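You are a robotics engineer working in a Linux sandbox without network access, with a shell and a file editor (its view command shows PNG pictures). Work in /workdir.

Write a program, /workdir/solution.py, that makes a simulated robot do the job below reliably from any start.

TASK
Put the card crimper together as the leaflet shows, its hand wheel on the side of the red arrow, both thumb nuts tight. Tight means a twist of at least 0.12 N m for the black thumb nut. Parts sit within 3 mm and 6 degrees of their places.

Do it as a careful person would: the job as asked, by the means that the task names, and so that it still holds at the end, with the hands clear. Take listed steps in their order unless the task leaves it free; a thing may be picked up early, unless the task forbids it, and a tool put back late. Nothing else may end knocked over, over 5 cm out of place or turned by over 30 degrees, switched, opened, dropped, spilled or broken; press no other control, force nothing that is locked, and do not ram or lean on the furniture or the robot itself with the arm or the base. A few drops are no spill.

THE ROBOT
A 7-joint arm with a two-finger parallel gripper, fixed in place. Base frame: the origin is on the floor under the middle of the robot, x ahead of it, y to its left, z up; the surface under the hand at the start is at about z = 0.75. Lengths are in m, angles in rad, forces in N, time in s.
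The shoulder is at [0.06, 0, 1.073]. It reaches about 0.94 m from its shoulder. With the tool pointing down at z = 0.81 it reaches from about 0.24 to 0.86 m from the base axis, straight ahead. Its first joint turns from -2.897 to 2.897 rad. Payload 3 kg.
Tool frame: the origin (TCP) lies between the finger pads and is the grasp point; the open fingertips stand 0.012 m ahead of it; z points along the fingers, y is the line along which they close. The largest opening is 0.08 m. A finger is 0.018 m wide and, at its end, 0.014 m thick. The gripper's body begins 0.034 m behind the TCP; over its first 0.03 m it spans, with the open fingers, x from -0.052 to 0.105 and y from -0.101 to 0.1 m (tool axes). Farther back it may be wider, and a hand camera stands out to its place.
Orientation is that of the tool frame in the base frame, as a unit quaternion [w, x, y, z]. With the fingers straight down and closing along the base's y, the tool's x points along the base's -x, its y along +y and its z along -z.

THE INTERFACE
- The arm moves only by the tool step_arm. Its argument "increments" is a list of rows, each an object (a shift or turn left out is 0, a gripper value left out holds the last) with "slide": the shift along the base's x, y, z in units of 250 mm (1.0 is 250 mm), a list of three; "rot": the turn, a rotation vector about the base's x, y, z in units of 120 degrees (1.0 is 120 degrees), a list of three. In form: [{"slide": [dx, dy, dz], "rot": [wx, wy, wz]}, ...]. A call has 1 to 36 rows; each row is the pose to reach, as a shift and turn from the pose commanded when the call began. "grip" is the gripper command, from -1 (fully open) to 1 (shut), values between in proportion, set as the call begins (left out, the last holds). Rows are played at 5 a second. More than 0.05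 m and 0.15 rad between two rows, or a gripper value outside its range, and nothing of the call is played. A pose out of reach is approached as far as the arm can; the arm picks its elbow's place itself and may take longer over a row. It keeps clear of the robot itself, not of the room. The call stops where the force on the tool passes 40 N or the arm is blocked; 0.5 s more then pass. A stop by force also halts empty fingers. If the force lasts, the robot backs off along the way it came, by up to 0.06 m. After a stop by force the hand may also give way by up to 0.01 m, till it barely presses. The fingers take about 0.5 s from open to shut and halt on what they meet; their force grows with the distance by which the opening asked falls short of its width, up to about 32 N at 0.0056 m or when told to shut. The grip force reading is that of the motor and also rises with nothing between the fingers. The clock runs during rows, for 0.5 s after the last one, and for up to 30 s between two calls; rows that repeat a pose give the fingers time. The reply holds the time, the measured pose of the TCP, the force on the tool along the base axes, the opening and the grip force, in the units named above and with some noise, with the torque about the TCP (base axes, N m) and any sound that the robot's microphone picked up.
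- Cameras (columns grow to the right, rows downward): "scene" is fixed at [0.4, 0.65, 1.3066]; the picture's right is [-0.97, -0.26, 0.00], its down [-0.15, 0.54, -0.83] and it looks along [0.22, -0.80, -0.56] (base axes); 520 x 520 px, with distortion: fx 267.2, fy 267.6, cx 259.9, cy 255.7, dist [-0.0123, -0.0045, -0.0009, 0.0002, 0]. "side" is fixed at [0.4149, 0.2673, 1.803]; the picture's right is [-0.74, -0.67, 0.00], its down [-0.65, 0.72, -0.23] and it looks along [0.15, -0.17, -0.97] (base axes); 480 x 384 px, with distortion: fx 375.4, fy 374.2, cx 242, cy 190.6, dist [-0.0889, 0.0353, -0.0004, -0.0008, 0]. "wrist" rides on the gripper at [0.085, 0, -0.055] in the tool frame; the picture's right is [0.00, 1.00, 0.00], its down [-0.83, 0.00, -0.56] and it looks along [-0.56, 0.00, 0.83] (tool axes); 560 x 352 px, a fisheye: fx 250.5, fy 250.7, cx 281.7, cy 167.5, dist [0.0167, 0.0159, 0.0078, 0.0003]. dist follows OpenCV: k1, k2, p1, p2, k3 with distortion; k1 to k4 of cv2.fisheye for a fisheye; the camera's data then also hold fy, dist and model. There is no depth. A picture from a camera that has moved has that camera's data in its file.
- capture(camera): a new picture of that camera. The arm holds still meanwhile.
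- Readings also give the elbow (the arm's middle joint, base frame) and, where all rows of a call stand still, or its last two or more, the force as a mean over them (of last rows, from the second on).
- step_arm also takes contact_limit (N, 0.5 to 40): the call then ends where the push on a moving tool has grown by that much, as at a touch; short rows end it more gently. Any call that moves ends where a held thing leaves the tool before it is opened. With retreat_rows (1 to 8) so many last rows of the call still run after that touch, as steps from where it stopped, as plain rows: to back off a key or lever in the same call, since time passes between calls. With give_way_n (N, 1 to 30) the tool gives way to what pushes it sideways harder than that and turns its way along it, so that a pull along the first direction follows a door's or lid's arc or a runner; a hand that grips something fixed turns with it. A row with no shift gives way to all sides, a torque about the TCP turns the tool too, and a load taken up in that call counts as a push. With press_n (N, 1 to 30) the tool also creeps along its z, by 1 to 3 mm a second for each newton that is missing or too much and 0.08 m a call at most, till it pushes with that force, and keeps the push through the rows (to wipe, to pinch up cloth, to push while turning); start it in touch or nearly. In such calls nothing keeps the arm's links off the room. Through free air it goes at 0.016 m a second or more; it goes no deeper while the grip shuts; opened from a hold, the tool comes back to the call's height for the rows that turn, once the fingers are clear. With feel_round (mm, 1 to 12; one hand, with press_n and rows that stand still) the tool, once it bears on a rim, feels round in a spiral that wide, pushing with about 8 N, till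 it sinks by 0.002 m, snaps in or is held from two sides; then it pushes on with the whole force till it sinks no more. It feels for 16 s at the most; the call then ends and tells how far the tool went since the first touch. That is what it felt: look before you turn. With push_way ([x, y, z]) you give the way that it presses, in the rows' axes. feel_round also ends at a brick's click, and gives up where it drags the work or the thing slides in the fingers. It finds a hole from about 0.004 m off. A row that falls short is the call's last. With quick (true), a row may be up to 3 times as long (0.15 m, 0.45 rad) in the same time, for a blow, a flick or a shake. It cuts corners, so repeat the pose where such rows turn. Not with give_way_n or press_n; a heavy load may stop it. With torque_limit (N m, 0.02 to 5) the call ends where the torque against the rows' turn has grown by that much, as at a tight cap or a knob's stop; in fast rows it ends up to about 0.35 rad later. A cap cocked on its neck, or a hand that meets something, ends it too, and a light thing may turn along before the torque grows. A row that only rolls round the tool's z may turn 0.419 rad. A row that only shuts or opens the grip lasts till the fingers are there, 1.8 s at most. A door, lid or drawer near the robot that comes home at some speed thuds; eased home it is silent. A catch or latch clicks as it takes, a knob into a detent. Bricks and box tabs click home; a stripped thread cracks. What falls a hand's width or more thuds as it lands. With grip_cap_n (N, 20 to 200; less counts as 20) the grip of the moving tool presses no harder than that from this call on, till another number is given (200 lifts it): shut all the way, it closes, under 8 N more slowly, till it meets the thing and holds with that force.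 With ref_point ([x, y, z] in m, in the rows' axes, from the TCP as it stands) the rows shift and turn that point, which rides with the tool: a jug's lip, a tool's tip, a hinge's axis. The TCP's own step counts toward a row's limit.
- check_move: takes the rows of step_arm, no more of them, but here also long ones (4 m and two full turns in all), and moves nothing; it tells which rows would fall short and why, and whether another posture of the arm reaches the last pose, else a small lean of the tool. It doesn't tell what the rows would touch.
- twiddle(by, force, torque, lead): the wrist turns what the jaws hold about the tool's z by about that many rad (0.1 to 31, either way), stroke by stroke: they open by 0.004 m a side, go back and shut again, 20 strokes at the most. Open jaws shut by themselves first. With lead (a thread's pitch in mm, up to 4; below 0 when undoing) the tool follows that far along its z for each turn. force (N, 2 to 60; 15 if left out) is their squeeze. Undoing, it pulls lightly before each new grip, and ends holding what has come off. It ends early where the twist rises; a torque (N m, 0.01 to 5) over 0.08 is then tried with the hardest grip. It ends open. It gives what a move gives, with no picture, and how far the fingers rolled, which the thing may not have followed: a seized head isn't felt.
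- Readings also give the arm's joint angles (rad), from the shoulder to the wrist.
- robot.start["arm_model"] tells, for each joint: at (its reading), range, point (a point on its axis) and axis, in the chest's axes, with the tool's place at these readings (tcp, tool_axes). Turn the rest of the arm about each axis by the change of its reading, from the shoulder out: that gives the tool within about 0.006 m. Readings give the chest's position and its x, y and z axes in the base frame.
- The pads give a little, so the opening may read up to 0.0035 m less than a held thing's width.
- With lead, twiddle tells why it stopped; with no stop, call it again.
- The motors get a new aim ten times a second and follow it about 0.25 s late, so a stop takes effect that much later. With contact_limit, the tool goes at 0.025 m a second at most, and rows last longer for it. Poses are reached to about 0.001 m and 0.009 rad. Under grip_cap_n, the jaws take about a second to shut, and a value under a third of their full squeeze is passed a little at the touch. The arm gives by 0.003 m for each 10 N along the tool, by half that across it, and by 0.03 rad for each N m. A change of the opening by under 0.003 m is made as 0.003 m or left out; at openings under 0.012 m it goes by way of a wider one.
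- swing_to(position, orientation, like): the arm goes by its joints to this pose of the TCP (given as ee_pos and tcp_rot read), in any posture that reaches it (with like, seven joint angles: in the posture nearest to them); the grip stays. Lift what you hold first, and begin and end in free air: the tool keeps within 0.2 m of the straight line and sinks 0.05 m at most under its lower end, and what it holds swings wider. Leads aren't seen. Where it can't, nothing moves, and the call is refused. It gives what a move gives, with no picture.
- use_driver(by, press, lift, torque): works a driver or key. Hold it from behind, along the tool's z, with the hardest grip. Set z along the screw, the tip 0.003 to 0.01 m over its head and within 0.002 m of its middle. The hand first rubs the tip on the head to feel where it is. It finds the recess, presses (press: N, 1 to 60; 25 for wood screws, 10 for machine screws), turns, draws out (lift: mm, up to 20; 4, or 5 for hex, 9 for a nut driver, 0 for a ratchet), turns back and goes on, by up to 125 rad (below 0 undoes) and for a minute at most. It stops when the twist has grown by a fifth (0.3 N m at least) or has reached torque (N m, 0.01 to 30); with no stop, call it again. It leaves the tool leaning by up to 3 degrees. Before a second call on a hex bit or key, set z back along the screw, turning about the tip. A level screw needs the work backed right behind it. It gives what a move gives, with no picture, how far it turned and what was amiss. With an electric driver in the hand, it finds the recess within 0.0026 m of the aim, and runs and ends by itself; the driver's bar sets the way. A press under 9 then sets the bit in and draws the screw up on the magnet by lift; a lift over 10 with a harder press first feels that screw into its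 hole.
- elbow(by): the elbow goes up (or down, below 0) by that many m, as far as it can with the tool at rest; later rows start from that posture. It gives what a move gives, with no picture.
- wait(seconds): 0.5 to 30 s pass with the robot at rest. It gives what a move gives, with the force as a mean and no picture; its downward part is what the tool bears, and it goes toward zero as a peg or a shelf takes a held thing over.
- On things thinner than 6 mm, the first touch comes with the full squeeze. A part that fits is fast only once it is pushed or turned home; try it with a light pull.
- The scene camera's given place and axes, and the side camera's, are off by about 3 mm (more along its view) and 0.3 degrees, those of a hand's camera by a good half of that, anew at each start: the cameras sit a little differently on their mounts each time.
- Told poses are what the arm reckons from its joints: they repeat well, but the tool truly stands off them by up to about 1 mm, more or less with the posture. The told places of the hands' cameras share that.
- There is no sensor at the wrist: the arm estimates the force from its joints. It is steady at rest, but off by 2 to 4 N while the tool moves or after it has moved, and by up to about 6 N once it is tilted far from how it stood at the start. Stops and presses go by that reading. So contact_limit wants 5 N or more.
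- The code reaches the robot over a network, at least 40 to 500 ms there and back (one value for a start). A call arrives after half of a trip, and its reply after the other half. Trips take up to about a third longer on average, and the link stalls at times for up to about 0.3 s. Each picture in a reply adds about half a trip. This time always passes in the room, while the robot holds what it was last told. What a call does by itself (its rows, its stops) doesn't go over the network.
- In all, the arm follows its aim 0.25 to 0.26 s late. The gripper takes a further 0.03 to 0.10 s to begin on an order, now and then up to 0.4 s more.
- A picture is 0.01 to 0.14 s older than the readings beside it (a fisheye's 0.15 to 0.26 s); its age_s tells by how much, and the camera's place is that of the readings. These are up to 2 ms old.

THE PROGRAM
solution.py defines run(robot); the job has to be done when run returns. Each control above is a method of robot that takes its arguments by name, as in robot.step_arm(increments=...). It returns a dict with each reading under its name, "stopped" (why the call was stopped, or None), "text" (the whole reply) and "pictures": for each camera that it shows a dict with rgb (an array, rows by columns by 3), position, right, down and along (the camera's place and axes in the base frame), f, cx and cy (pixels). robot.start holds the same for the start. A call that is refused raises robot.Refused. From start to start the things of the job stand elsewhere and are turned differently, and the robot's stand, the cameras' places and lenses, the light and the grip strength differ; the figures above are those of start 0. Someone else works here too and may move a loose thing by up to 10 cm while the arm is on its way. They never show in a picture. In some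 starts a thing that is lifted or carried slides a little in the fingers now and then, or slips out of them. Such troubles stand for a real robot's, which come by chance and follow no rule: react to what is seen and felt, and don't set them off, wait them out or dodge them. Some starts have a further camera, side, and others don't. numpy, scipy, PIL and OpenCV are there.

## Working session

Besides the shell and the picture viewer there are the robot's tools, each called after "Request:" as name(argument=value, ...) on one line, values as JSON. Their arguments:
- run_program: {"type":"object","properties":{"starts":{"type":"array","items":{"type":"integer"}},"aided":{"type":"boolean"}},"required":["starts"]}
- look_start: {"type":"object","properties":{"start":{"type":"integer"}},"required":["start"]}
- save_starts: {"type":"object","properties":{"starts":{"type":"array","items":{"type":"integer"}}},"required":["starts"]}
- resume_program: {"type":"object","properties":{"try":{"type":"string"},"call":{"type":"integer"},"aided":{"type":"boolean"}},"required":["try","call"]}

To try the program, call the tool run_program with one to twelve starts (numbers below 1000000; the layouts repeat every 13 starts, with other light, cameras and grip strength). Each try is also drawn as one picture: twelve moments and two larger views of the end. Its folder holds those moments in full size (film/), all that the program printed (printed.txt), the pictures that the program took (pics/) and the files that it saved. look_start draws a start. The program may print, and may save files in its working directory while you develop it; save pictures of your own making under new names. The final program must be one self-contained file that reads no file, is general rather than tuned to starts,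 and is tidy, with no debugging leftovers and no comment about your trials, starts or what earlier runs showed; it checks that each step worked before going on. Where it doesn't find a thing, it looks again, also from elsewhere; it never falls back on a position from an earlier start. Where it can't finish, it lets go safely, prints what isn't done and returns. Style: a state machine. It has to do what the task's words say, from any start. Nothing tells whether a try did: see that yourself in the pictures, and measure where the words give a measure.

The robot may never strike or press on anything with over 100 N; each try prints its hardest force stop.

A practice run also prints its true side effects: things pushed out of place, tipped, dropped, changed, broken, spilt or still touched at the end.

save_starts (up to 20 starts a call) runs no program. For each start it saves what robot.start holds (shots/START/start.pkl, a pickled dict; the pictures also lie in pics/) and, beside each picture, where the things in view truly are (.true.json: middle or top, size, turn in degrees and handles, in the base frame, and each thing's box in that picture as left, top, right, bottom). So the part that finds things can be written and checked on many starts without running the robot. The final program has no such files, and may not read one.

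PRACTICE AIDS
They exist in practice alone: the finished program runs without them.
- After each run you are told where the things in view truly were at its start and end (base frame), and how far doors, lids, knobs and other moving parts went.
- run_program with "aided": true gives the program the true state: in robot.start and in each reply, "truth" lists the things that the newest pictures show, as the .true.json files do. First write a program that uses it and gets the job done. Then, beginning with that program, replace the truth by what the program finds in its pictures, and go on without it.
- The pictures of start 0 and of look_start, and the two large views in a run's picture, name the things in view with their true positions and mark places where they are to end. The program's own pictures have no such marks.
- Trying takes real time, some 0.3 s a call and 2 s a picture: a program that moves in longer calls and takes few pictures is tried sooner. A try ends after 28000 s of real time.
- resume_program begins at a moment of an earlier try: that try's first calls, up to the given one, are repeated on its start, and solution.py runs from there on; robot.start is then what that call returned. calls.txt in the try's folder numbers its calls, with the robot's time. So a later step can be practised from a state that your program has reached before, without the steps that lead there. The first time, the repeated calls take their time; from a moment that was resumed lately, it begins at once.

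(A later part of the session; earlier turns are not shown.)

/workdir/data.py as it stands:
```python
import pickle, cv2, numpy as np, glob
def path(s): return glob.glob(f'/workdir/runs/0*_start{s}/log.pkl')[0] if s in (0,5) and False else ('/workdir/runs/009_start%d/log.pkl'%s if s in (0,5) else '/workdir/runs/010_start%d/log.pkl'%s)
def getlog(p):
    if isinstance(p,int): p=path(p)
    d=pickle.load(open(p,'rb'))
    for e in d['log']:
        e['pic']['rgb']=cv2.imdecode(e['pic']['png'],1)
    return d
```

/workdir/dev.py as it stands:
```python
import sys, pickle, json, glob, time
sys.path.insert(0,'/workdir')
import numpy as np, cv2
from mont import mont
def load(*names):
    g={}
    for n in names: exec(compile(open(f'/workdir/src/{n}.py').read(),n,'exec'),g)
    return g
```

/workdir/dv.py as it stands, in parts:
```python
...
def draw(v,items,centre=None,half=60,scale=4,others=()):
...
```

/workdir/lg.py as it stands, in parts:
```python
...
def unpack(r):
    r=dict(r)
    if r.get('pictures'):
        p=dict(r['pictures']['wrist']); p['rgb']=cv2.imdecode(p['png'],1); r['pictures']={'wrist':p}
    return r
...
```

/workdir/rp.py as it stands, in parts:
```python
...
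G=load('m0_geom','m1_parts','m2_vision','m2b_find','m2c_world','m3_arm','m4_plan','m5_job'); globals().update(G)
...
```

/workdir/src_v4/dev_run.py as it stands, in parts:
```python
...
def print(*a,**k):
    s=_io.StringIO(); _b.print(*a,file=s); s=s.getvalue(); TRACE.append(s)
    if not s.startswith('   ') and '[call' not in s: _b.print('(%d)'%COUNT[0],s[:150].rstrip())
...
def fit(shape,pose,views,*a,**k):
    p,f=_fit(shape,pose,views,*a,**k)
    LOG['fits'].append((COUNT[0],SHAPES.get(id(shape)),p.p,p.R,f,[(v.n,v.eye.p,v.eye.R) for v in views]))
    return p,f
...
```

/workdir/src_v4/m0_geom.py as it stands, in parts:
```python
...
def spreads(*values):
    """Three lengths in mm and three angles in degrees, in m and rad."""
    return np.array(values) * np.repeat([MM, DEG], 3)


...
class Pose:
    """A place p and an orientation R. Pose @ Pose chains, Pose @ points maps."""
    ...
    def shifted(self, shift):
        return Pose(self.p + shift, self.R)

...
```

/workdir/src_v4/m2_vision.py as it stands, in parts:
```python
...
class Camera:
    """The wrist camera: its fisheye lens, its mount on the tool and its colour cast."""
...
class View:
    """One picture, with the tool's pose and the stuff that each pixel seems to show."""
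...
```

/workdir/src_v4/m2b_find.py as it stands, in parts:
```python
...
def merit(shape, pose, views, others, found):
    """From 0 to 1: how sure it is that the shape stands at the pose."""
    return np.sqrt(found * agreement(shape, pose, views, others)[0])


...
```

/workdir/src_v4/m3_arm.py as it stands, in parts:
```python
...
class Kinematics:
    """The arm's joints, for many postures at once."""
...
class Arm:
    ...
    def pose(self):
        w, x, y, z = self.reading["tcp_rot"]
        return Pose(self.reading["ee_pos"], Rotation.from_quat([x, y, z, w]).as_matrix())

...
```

```bash
cd /workdir && cat > t35.py <<'E'
from rp import *
d=pickle.load(open('runs/021_start6/log.pkl','rb')); K=Kinematics(d['start'])
for n in (515,):
    name,kw,r=d['calls'][n-1]; r0=[c[2] for c in d['calls'][:n-1] if 'ee_pos' in c[2]][-1]
    for k,row in enumerate(kw['increments']): print(k+1,np.array(r0['ee_pos'])+0.25*np.array(row['slide']),np.array(row['rot'])*120)
    print(r['text'])
print(d['calls'][473][2]['text'])
E
python3 t35.py | cut -c1-600; grep -n "" runs/021_start1/trace.txt | awk -F: '$1>=330' | cut -c1-200 | grep -v "fittings\|board\|found" | head -90
```

```text
1 [ 0.563 -0.063  0.904] [ 0.615  0.382 -2.216]
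2 [ 0.564 -0.062  0.903] [ 1.845  1.147 -6.648]
3 [ 0.565 -0.062  0.902] [  3.657   2.412 -13.283]
4 [ 0.566 -0.061  0.902] [  5.438   3.799 -19.903]
5 [ 0.567 -0.06   0.902] [  7.192   5.31  -26.502]
6 [ 0.568 -0.06   0.902] [  8.919   6.95  -33.078]
7 [ 0.569 -0.059  0.902] [ 10.623   8.721 -39.626]
8 [ 0.57  -0.058  0.902] [ 12.306  10.631 -46.141]
9 [ 0.571 -0.058  0.903] [ 13.969  12.683 -52.618]
10 [ 0.572 -0.057  0.904] [ 15.615  14.899 -59.047]
11 [ 0.573 -0.056  0.904] [ 17.247  17.278 -65.422]
12 [ 0.575 -0.055  0.904] [ 18.868  19.822 -71.738]
13 [ 0.576 -0.055  0.904] [ 20.482  22.54  -77.987]
14 [ 0.577 -0.054  0.904] [ 22.09   25.443 -84.158]
15 [ 0.578 -0.053  0.904] [ 23.697  28.54  -90.242]
16 [ 0.579 -0.053  0.904] [ 25.304  31.844 -96.226]
17 [ 0.58  -0.052  0.904] [  26.916   35.368 -102.095]
18 [ 0.581 -0.051  0.904] [  28.535   39.127 -107.834]
19 [ 0.583 -0.05   0.904] [  30.167   43.136 -113.423]
20 [ 0.584 -0.05   0.904] [  31.814   47.419 -118.836]
21 [ 0.585 -0.049  0.904] [  33.483   52.    -124.045]
22 [ 0.585 -0.049  0.866] [  33.662   52.497 -124.598]
23 [ 0.585 -0.049  0.838] [  33.662   52.497 -124.598]
24 [ 0.585 -0.049  0.824] [  33.662   52.497 -124.598]
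t: 1167.3
ee_pos: [0.5859, -0.0491, 0.8511]
tcp_rot: [-0.297, 0.679, 0.57, 0.354]
wrist_force: [-0.5, -1.3, 2.0]
ft_torque: [-0.31, 0.05, 0.41]
finger_gap: 0.08
gripper_force: 0.1
joint angles: [0.215, 0.565, -0.609, 2.112, 1.309, 1.375, 0.51]
elbow: [0.2911, 0.002, 1.3039]
joints allow a turn about the tool's z of: [1.571, -4.189]
chest position: [0.0001, 0.0, 1.0732]
chest axes: [[1.0, 0.0, -0.0001], [0.0, 1.0, 0.0], [0.0001, 0.0, 1.0]]
hardest press of base, trunk or arm so far: 40 N
stops so far: 2, the hardest at 40 N
stopped in row 24: the force on the tool passed its limit at 40 N (the readings are from after the stop); the commanded pose is now the measured one
t: 1081.3
ee_pos: [0.6605, -0.1955, 0.8147]
tcp_rot: [-0.406, -0.375, 0.809, -0.199]
wrist_force: [-5.8, -0.6, 2.8]
ft_torque: [-0.09, -0.42, 0.6]
finger_gap: 0.0269
gripper_force: 20.2
joint angles: [0.152, 0.967, -0.344, 1.407, -0.489, 1.388, -0.759]
elbow: [0.3648, 0.0191, 1.1889]
joints allow a turn about the tool's z of: [3.491, -2.967]
the forearm leant on something, up to 42 N
chest position: [0.0001, 0.0, 1.0732]
chest axes: [[1.0, 0.0, 0.0], [0.0, 1.0, 0.0], [0.0, 0.0, 1.0]]
hardest press of base, trunk or arm so far: 40 N
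stops so far: 1
stopped in row 3: the arm was blocked (forearm on something outside); the commanded pose is now the measured one
330:   frame 0.71 True [-0.06 -0.15  0.05 -1.18  0.01 -0.43]
331:INSERT [call 603, t 1291, cpu 255] [-0.73  0.19  0.02  2.36 -0.02  0.61 -1.1 ]
332:   lowered True -0.6 [-1.4  0.8  2. ]
333:RELEASE [call 605, t 1297, cpu 255] 
334:VERIFY [call 607, t 1300, cpu 255] 
335:   frame 0.75 True [ 0.56  0.48 -0.02 -0.31 -3.35  0.59]
336:   over [0.74, 0.69]
337:   verify 0.74 [ 0.29  0.17 -0.57] 1.6
338:CHOOSE [call 612, t 1310, cpu 256] 
339:EXAMINE [call 612, t 1310, cpu 256] 
340:   examine bridge 0.81 [ 382.72 -626.83  771.07] [-0. -0.  1.]
341:   plan 0.02 False [0. 0. 3.] [ 0.  0. -1.] 0.07200000000000001 [ 0.47 -0.4   0.87]
342:PICK [call 617, t 1321, cpu 258] [-1.09  0.64 -0.02  1.58 -0.06  0.98 -0.68]
343:   last look 0.81 [ 0.16 -0.36  0.78 -0.71 -1.95  2.25]
344:   gap 0.056 [ 0.4 -0.7  0.9]
345:ALIGN [call 624, t 1336, cpu 258] [-0.85  0.85 -0.3   1.53  0.32  0.8   1.04]
346:FORCED DROP bridge 41 53 [ 39. -99. 147.]
347:align: dropped
348:RECOVER [call 628, t 1349, cpu 258] 
349:SWEEP [call 631, t 1354, cpu 258] 
350:   frame 0.64 True [ 1.01  0.33 -1.58  0.25 -2.98  1.14]
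351:OVERVIEW [call 644, t 1375, cpu 259] 
352:CALIBRATE [call 661, t 1398, cpu 259] 
354:    bridge 0.73 [ 336.18 -461.83  760.45]
355:    thumb nut 0.84 [ 238.97 -594.16  761.02]
356:    thumb nut 0.74 [ 396.04 -480.97  758.34]
361:HAUL [call 670, t 1416, cpu 269] 
362:CHOOSE [call 670, t 1416, cpu 269] 
363:EXAMINE [call 670, t 1416, cpu 269] 
364:   examine bridge 0.85 [ 335.3  -461.97  760.4 ] [-0.09  0.07  0.99]
365:   plan 2.41 False [-15.   0.   9.] [ 0.  0. -1.] 0.07200000000000001 [ 0.47 -0.4   0.87]
366:PICK [call 676, t 1438, cpu 272] [-1.04  0.23 -0.01  2.28 -0.09  0.69 -0.65]
367:   last look 0.83 [-0.5  -0.22  0.37 -0.76  3.51  1.8 ]
368:   gap 0.0558 [-0.4  0.8  1.7]
369:ALIGN [call 683, t 1453, cpu 272] [-0.86  0.46 -0.16  2.28  0.33  0.31  0.71]
370:   hold 0 [0.61 0.58 0.53] [-0.26  0.01 -0.17  1.58 -0.05 -0.03]
371:   hold 0 [0.63 0.62 0.62] [ 0.07 -0.04  0.03 -0.2  -0.75 -0.23]
372:   frame 0.57 True [ 0.03  0.04  0.15  0.28 -1.96 -4.25]
373:   hold 0 [0.67 0.63 0.63] [-0.03  0.01  0.01  1.73 -0.32  0.04]
374:   frame 0.49 True [ 0.11  0.06 -0.03  0.55 -1.35  0.41]
375:INSERT [call 690, t 1464, cpu 273] [-0.69  0.33 -0.09  2.07  0.04  0.74  0.37]
376:   lowered True -0.3 [-0.9  1.6  0.7]
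377:RELEASE [call 694, t 1472, cpu 273] 
378:VERIFY [call 696, t 1476, cpu 273] 
379:   frame 0.73 True [-0.31 -0.04 -0.25  0.03  0.12  3.75]
380:   over [0.76, 0.71]
381:   verify 0.76 [ 1.31 -0.11 -0.82] 0.4
382:CHOOSE [call 701, t 1484, cpu 274] 
383:EXAMINE [call 701, t 1484, cpu 274] 
384:   examine thumb nut 0.79 [ 395.98 -481.56  759.98] [0.12 0.13 0.99]
385:   plan 1.51 False [ 0.  0. 11.] [ 0.  0. -1.] 0.043 [ 0.52 -0.45  0.88]
386:PICK [call 706, t 1494, cpu 275] [-0.86  0.42 -0.1   2.06 -0.02  0.73 -0.68]
387:   last look 0.68 [-0.63 -0.57  0.05  0.36 -0.35  0.01]
388:   gap 0.0272 [-1.4 -0.5 -0.3]
389:ALIGN [call 713, t 1506, cpu 275] [-0.87  0.55 -0.08  2.08 -0.27  0.5  -0.98]
390:FORCED DROP thumb nut 11 20 [ 19. -37. 150.]
391:   [715 step_arm] None ['heard: thud'] {'wrist_force': [-0.1, 0.2, 0.7], 'mean force': [-0.11, 0.14, 0.54], 'ft_torque': [0.03, 0.17, 0.06], 'finger_gap': 0.0473, "joints allow a turn about the to
392:align: dropped
393:RECOVER [call 716, t 1512, cpu 275] 
394:OVERVIEW [call 719, t 1517, cpu 275] 
395:   frame 0.68 True [ 0.58  0.42 -1.37  1.    1.05 -2.84]
396:CALIBRATE [call 736, t 1539, cpu 276] 
398:    thumb nut 0.87 [ 239.34 -594.52  758.77]
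399:    thumb nut 0.69 [ 435.23 -436.5   773.88]
404:HAUL [call 745, t 1560, cpu 284] 
405:CHOOSE [call 745, t 1560, cpu 284] 
406:EXAMINE [call 745, t 1560, cpu 284] 
407:   examine thumb nut 0.79 [ 237.76 -594.55  761.61] [-0.47  0.41  0.78]
408:   plan 0.75 True [0.   5.64 9.51] [ 0.   -0.63 -0.78] 0.043 [ 0.23 -0.48  0.76]
409:PICK [call 751, t 1580, cpu 287] [-0.93  0.61 -0.36  1.88  0.22  0.76 -0.82]
410:   last look 0.72 [-0.15 -0.06  0.1   0.53  0.25  0.75]
411:   gap 0.0265 [-1.   0.7  2.1]
412:SET_DOWN [call 758, t 1594, cpu 287] 
413:   hold 2 [0.58 0.65 0.67] [ 1.15 -0.17 -1.8   5.41  8.49  4.62]
414:CHOOSE [call 764, t 1606, cpu 288] 
415:EXAMINE [call 764, t 1606, cpu 288] 
416:   examine thumb nut 0.84 [ 234.64 -480.72  757.9 ] [-0.  0.  1.]
417:   plan 0.33 False [0. 0. 9.] [ 0.  0. -1.] 0.043 [ 0.52 -0.45  0.88]
418:PICK [call 769, t 1614, cpu 289] [-0.79  0.36 -0.4   2.3   0.16  0.58 -0.79]
419:   last look 0.81 [0.02 0.07 0.22 2.96 1.32 0.01]
420:   gap 0.027 [0.5 0.  0.7]
421:ALIGN [call 776, t 1629, cpu 289] [-1.3   0.41  0.07  2.34 -0.07  0.39 -2.91]
422:   hold 0 [0.74 0.71 0.71] [-0.24  0.05 -0.16 -1.32  0.01 -0.  ]
423:   hold 0 [0.85 0.8  0.8 ] [-0.02  0.    0.01 -0.31 -0.42  0.  ]
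424:   frame 0.59 True [-0.4  -0.41  0.18  4.67 -2.22  7.52]
425:   hold 0 [0.79 0.78 0.78] [ 0.08  0.03  0.02 -0.73 -0.1  -0.  ]
426:   frame 0.64 True [-0.06  0.21 -0.29  0.83  0.02 -2.61]
427:INSERT [call 783, t 1641, cpu 291] [-0.79  0.48  0.01  1.83 -0.01  0.84 -1.45]
428:   lowered True 14.2 [-1.1  0.3  0.2]
429:   [788 step_arm] stopped in row 3: it sank and bears again, or is held from two sides; the commanded pose is now the measured one [] {'wrist_force': [-1.4, -0.2, 1.4], 'mean force': [-0.22, 0.28,
```

```bash
cd /workdir && grep -n "" runs/021_start1/trace.txt | awk -F: '$1>=429' | cut -c1-200 | grep -v "fittings\|board\|found" | head -80; cat dv.py; grep -h "last look" runs/021*/trace.txt | awk '{print $3}' | sort -n | head -30 | tr '\n' ' '
```

```text
429:   [788 step_arm] stopped in row 3: it sank and bears again, or is held from two sides; the commanded pose is now the measured one [] {'wrist_force': [-1.4, -0.2, 1.4], 'mean force': [-0.22, 0.28,
430:   felt [-1.11 -0.2   6.87  0.41 -2.31 -1.71]
431:SCREW [call 788, t 1653, cpu 291] 
432:   twiddled None 19.373 0.8984
433:   twiddled None 15.708 0.8979
434:   twiddled the twist at the wrist rose to the torque asked for 2.478 0.8976
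435:VERIFY [call 792, t 1798, cpu 291] 
436:   frame 0.68 True [ 0.31  0.65  0.05 -0.91 -0.4  -6.63]
437:   over [0.88, 0.83]
438:   verify 0.88 [-0.07  0.16  0.35] 1.3
439:CHOOSE [call 797, t 1806, cpu 292] 
440:EXAMINE [call 797, t 1806, cpu 292] 
441:   examine thumb nut 0.78 [ 435.21 -436.98  774.58] [ 0.  0. -1.]
442:   plan 9.42 True [-2.13  1.23 -7.22] [ 0.71 -0.41  0.57] 0.043 [ 0.27 -0.46  0.76]
443:PICK [call 802, t 1816, cpu 298] [-0.6   0.3  -0.29  2.14  0.03  0.79 -0.74]
444:   last look 0.35 [-0.71 -0.49  0.11  0.21  0.14 -0.  ]
445:pick: the thumb nut has moved
446:RECOVER [call 804, t 1828, cpu 299] 
447:OVERVIEW [call 806, t 1834, cpu 299] 
448:   frame 0.69 True [ 0.49 -0.12  0.11 -0.57 -2.05 -1.13]
449:CALIBRATE [call 823, t 1854, cpu 300] 
451:    thumb nut 0.67 [ 435.33 -436.78  774.2 ]
456:HAUL [call 832, t 1876, cpu 306] 
457:CHOOSE [call 832, t 1876, cpu 306] 
458:EXAMINE [call 832, t 1876, cpu 306] 
459:   examine thumb nut 0.79 [ 435.24 -437.06  774.49] [ 0.  0. -1.]
460:   plan 9.8 True [-2.13  1.23 -7.22] [ 0.71 -0.41  0.57] 0.043 [ 0.35 -0.52  0.77]
461:PICK [call 838, t 1895, cpu 312] [-0.61  0.29 -0.28  2.14  0.04  0.78 -0.74]
462:   last look 0.33 [-0.66 -0.26  0.09 -0.06  0.58 -0.  ]
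463:pick: the thumb nut has moved
464:RECOVER [call 840, t 1906, cpu 312] 
465:SWEEP [call 842, t 1912, cpu 312] 
466:   frame 0.63 True [-0.07  0.13 -3.21 -1.35 -2.47  5.09]
467:OVERVIEW [call 855, t 1932, cpu 313] 
468:CALIBRATE [call 872, t 1956, cpu 313] 
470:    thumb nut 0.74 [ 435.22 -436.56  774.08]
475:HAUL [call 882, t 1974, cpu 321] 
476:CHOOSE [call 882, t 1974, cpu 321] 
477:EXAMINE [call 882, t 1974, cpu 321] 
478:   examine thumb nut 0.78 [ 435.45 -437.13  773.59] [ 0.  0. -1.]
479:   plan 10.29 True [-1.49  0.86 -7.96] [ 0.5  -0.29  0.82] 0.043 [ 0.25 -0.48  0.76]
480:PICK [call 888, t 1992, cpu 327] [-0.57  0.29 -0.31  2.15  0.05  0.78 -0.74]
481:   last look 0.81 [-0.53  0.29  0.36  2.77 -2.38 -0.01]
482:   gap 0.026 [1.2 1.2 0.8]
483:SET_DOWN [call 895, t 2010, cpu 327] 
484:   hold 1 [0.74 0.9  0.9 ] [ -1.06   0.18   1.07  40.5   27.17 -29.73]
485:CHOOSE [call 901, t 2022, cpu 327] 
486:EXAMINE [call 901, t 2022, cpu 327] 
487:   examine thumb nut 0.84 [ 255.01 -480.47  758.38] [ 0. -0. -1.]
488:   plan 4.59 True [-1.1   0.63 -8.22] [ 0.37 -0.21  0.91] 0.043 [ 0.31 -0.56  0.77]
489:PICK [call 907, t 2034, cpu 340] [-0.56  0.41 -0.59  2.27  0.3   0.62 -0.88]
490:   last look 0.88 [-0.23 -0.15 -0.12 -0.25 -1.26 -0.  ]
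491:   gap 0.0253 [-1.5  1.5  2.2]
492:SET_DOWN [call 914, t 2060, cpu 340] 
493:   [916 step_arm] stopped in row 3: the held thing left the tool; the commanded pose is now the measured one [] {'wrist_force': [1.0, 1.8, 2.0], 'ft_torque': [-0.07, 0.27, -0.23], 'finger_gap': 0.
494:set_down: stopped in row 3: the held thing left the tool; the commanded pose is now the measured one
495:RECOVER [call 916, t 2069, cpu 340] 
496:OVERVIEW [call 919, t 2076, cpu 340] 
497:   frame 0.7 True [ 0.04 -0.11 -0.96 -0.85 -2.71  4.14]
498:CALIBRATE [call 936, t 2096, cpu 341] 
500:    thumb nut 0.9 [ 219.39 -466.73  756.39]
505:HAUL [call 945, t 2114, cpu 348] 
506:CHOOSE [call 945, t 2114, cpu 348] 
507:EXAMINE [call 945, t 2114, cpu 348] 
508:   examine thumb nut 0.82 [ 217.3  -467.89  758.08] [-0.  0.  1.]
509:   plan 0.0 False [0. 0. 7.] [ 0.  0. -1.] 0.043 [ 0.43 -0.34  0.88]
510:PICK [call 951, t 2132, cpu 350] [-0.79  0.33 -0.42  2.37  0.15  0.55 -0.78]
511:   last look 0.8 [-0.05  0.14  0.05  2.11 -0.38 -0.  ]
512:   gap 0.0272 [0.7 1.4 1.9]
513:ALIGN [call 958, t 2147, cpu 350] [-1.23  0.39 -0.02  2.4   0.01  0.35 -2.55]
514:   [959 step_arm] stopped in row 15: the held thing left the tool; the commanded pose is now the measured one ['heard: thud'] {'wrist_force': [-0.1, 1.7, 1.2], 'ft_torque': [-0.18, 0.04, 0.09], 'f
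515:align: stopped in row 15: the held thing left the tool; the commanded pose is now the measured one
516:RECOVER [call 959, t 2151, cpu 350] 
517:OVERVIEW [call 962, t 2156, cpu 350] 
518:   frame 0.67 True [-0.43  0.29 -0.75  1.23  1.61  2.28]
519:CALIBRATE [call 979, t 2177, cpu 351] 
521:    thumb nut 0.82 [ 346.81 -449.61  757.69]
526:HAUL [call 988, t 2196, cpu 359] 
527:CHOOSE [call 988, t 2196, cpu 359] 
528:EXAMINE [call 988, t 2196, cpu 359] 
from dev import *
from data import *
import os
G=load(*[n for n in('m0_geom','m1_parts','m2_vision','m2b_find','m2c_world','m3_arm') if os.path.exists(f'/workdir/src/{n}.py')]); globals().update(G)
np.set_printoptions(precision=3,suppress=True,linewidth=200)
def getviews(s):
    d=getlog(s); cam=Camera(d['log'][0]['pic']); V=[]
    for e in d['log']:
        v=View(cam,e['pic'],e['reading']['ee_pos'],e['reading']['finger_gap']); v.tag=e['tag']; v.truth=e['truth']; v.raw=e['pic']['rgb']; v.n=e['n']; V.append(v)
    return cam,V
def truths(V,name):
    out=[]
    for v in V:
        for t in v.truth or []:
            if t['name']==name and not any(np.linalg.norm(np.array(o['centre'])-t['centre'])<0.004 for o in out): out.append(t)
    return out
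def draw(v,items,centre=None,half=60,scale=4,others=()):
    im=cv2.resize(v.raw[...,::-1],None,fx=scale,fy=scale,interpolation=cv2.INTER_CUBIC)
    for shape,pose in items:
        p,px,n,_=v.outline(shape,pose,others)
        for q in px: cv2.circle(im,tuple(np.round(((q+0.5)*scale-0.5)*16).astype(int)),12 if scale>2 else 8,(255,0,255),-1,cv2.LINE_AA,4)
    if centre is not None:
        hx,hy=(half,half) if np.isscalar(half) else half
        c=(v.pixel(np.array(centre))+0.5)*scale
        im=cv2.getRectSubPix(im,(int(2*hx*scale),int(2*hy*scale)),(float(round(c[0]))+.5,float(round(c[1]))+.5))
    return im[::-1,::-1].copy()
0.33 0.35 0.39 0.4 0.43 0.46 0.46 0.54 0.56 0.56 0.57 0.58 0.59 0.59 0.6 0.6 0.61 0.61 0.62 0.63 0.64 0.65 0.65 0.65 0.65 0.65 0.65 0.65 0.66 0.66 
```

```bash
cd /workdir && cat > t36.py <<'E'
from rp import *
ims=[]
for run,ns in (('021_start1',(804,840)),('021_start6',(467,615))):
    d=pickle.load(open(f'runs/{run}/log.pkl','rb'))
    for n in ns:
        while d['calls'][n-1][0]!='capture': n+=1
        r=unpack(d['calls'][n-1][2]); cam=Camera(r['pictures']['wrist']); v=View(cam,r['pictures']['wrist'],[c[2] for c in d['calls'][:n] if 'ee_pos' in c[2]][-1]['ee_pos'],0.08); v.raw=r['pictures']['wrist']['rgb']
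        f=[f for f in d['fits'] if f[0]==n and f[1]=='NUT'][0]; print(f[4])
        ims.append(draw(v,[],f[2],80,3))
cv2.imwrite('v/a.png',np.hstack(ims))
E
python3 t36.py
```

```text
0.55637676
0.6438428
0.6695481
0.60926205
```

View /workdir/v/a.png

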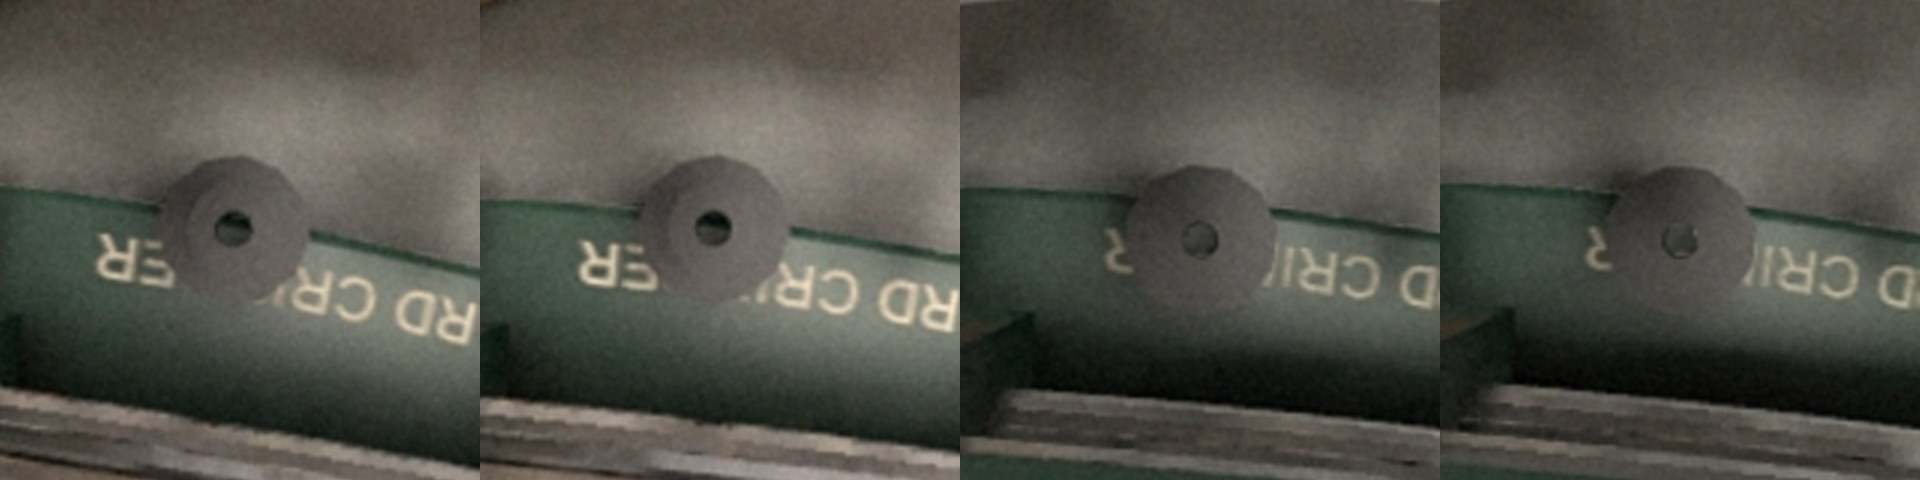

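```bash
cd /workdir && cat > t37.py <<'E'
from rp import *
import re,collections
rng=np.random.default_rng(0); S=collections.defaultdict(list)
for dn in sorted(glob.glob('runs/02[01]_*')):
    d=pickle.load(open(dn+'/log.pkl','rb')); cam=Camera(unpack(d['start'])['pictures']['wrist'])
    for n in [int(x) for x in re.findall(r'PICK \[call (\d+)',open(dn+'/trace.txt').read())]:
        n0=n; n+=1
        while n<len(d['calls']) and d['calls'][n-1][0]!='capture': n+=1
        fs=[f for f in d['fits'] if f[0]==n]
        if n>n0+4 or not fs: continue
        f=fs[0]; r=unpack(d['calls'][n-1][2]); v=View(cam,r['pictures']['wrist'],[c[2] for c in d['calls'][:n] if 'ee_pos' in c[2]][-1]['ee_pos'],0.08)
        shape=G[f[1]]; pose=Pose(f[2],f[3])
        S[f[1],'true'].append((f[4],merit(shape,pose,[v],[],f[4])))
        if f[1] in('NUT','BLOCK'):
          for k in range(3):
            a=rng.uniform(0,6.28); p,fo=fit(shape,pose.shifted(rng.uniform(0.012,0.05)*np.array([np.cos(a),np.sin(a),0])),[v],[],spreads(2,2,.3,.5,.5,1))
            S[f[1],'off'].append((fo,merit(shape,p,[v],[],fo)))
for k,a in sorted(S.items()):
    a=np.array(a); print(k,len(a),'found',np.percentile(a[:,0],(0,2,10,50,90,98,100)),'merit',np.percentile(a[:,1],(0,2,10,50,90,98,100)))
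E
OMP_NUM_THREADS=1 timeout 570 python3 t37.py
```

```text
('BLOCK', 'off') 330 found [0.    0.    0.02  0.096 0.219 0.291 0.438] merit [0.    0.    0.    0.039 0.162 0.264 0.352]
('BLOCK', 'true') 110 found [0.024 0.588 0.76  0.845 0.916 0.961 0.981] merit [0.    0.476 0.553 0.694 0.811 0.843 0.911]
('BRIDGE', 'true') 36 found [0.815 0.84  0.914 0.929 0.948 0.961 0.983] merit [0.33  0.35  0.429 0.583 0.801 0.835 0.836]
('NUT', 'off') 291 found [0.    0.004 0.03  0.099 0.202 0.286 0.417] merit [0.    0.    0.    0.052 0.184 0.253 0.276]
('NUT', 'true') 97 found [0.517 0.598 0.699 0.879 0.943 0.963 0.965] merit [0.201 0.264 0.553 0.676 0.787 0.816 0.834]
('PLAIN_ROLLER', 'true') 32 found [0.507 0.522 0.553 0.71  0.781 0.81  0.812] merit [0.355 0.36  0.399 0.525 0.639 0.672 0.682]
('WHEEL_ROLLER', 'true') 34 found [0.517 0.525 0.588 0.719 0.819 0.853 0.885] merit [0.383 0.399 0.463 0.57  0.671 0.693 0.702]
```

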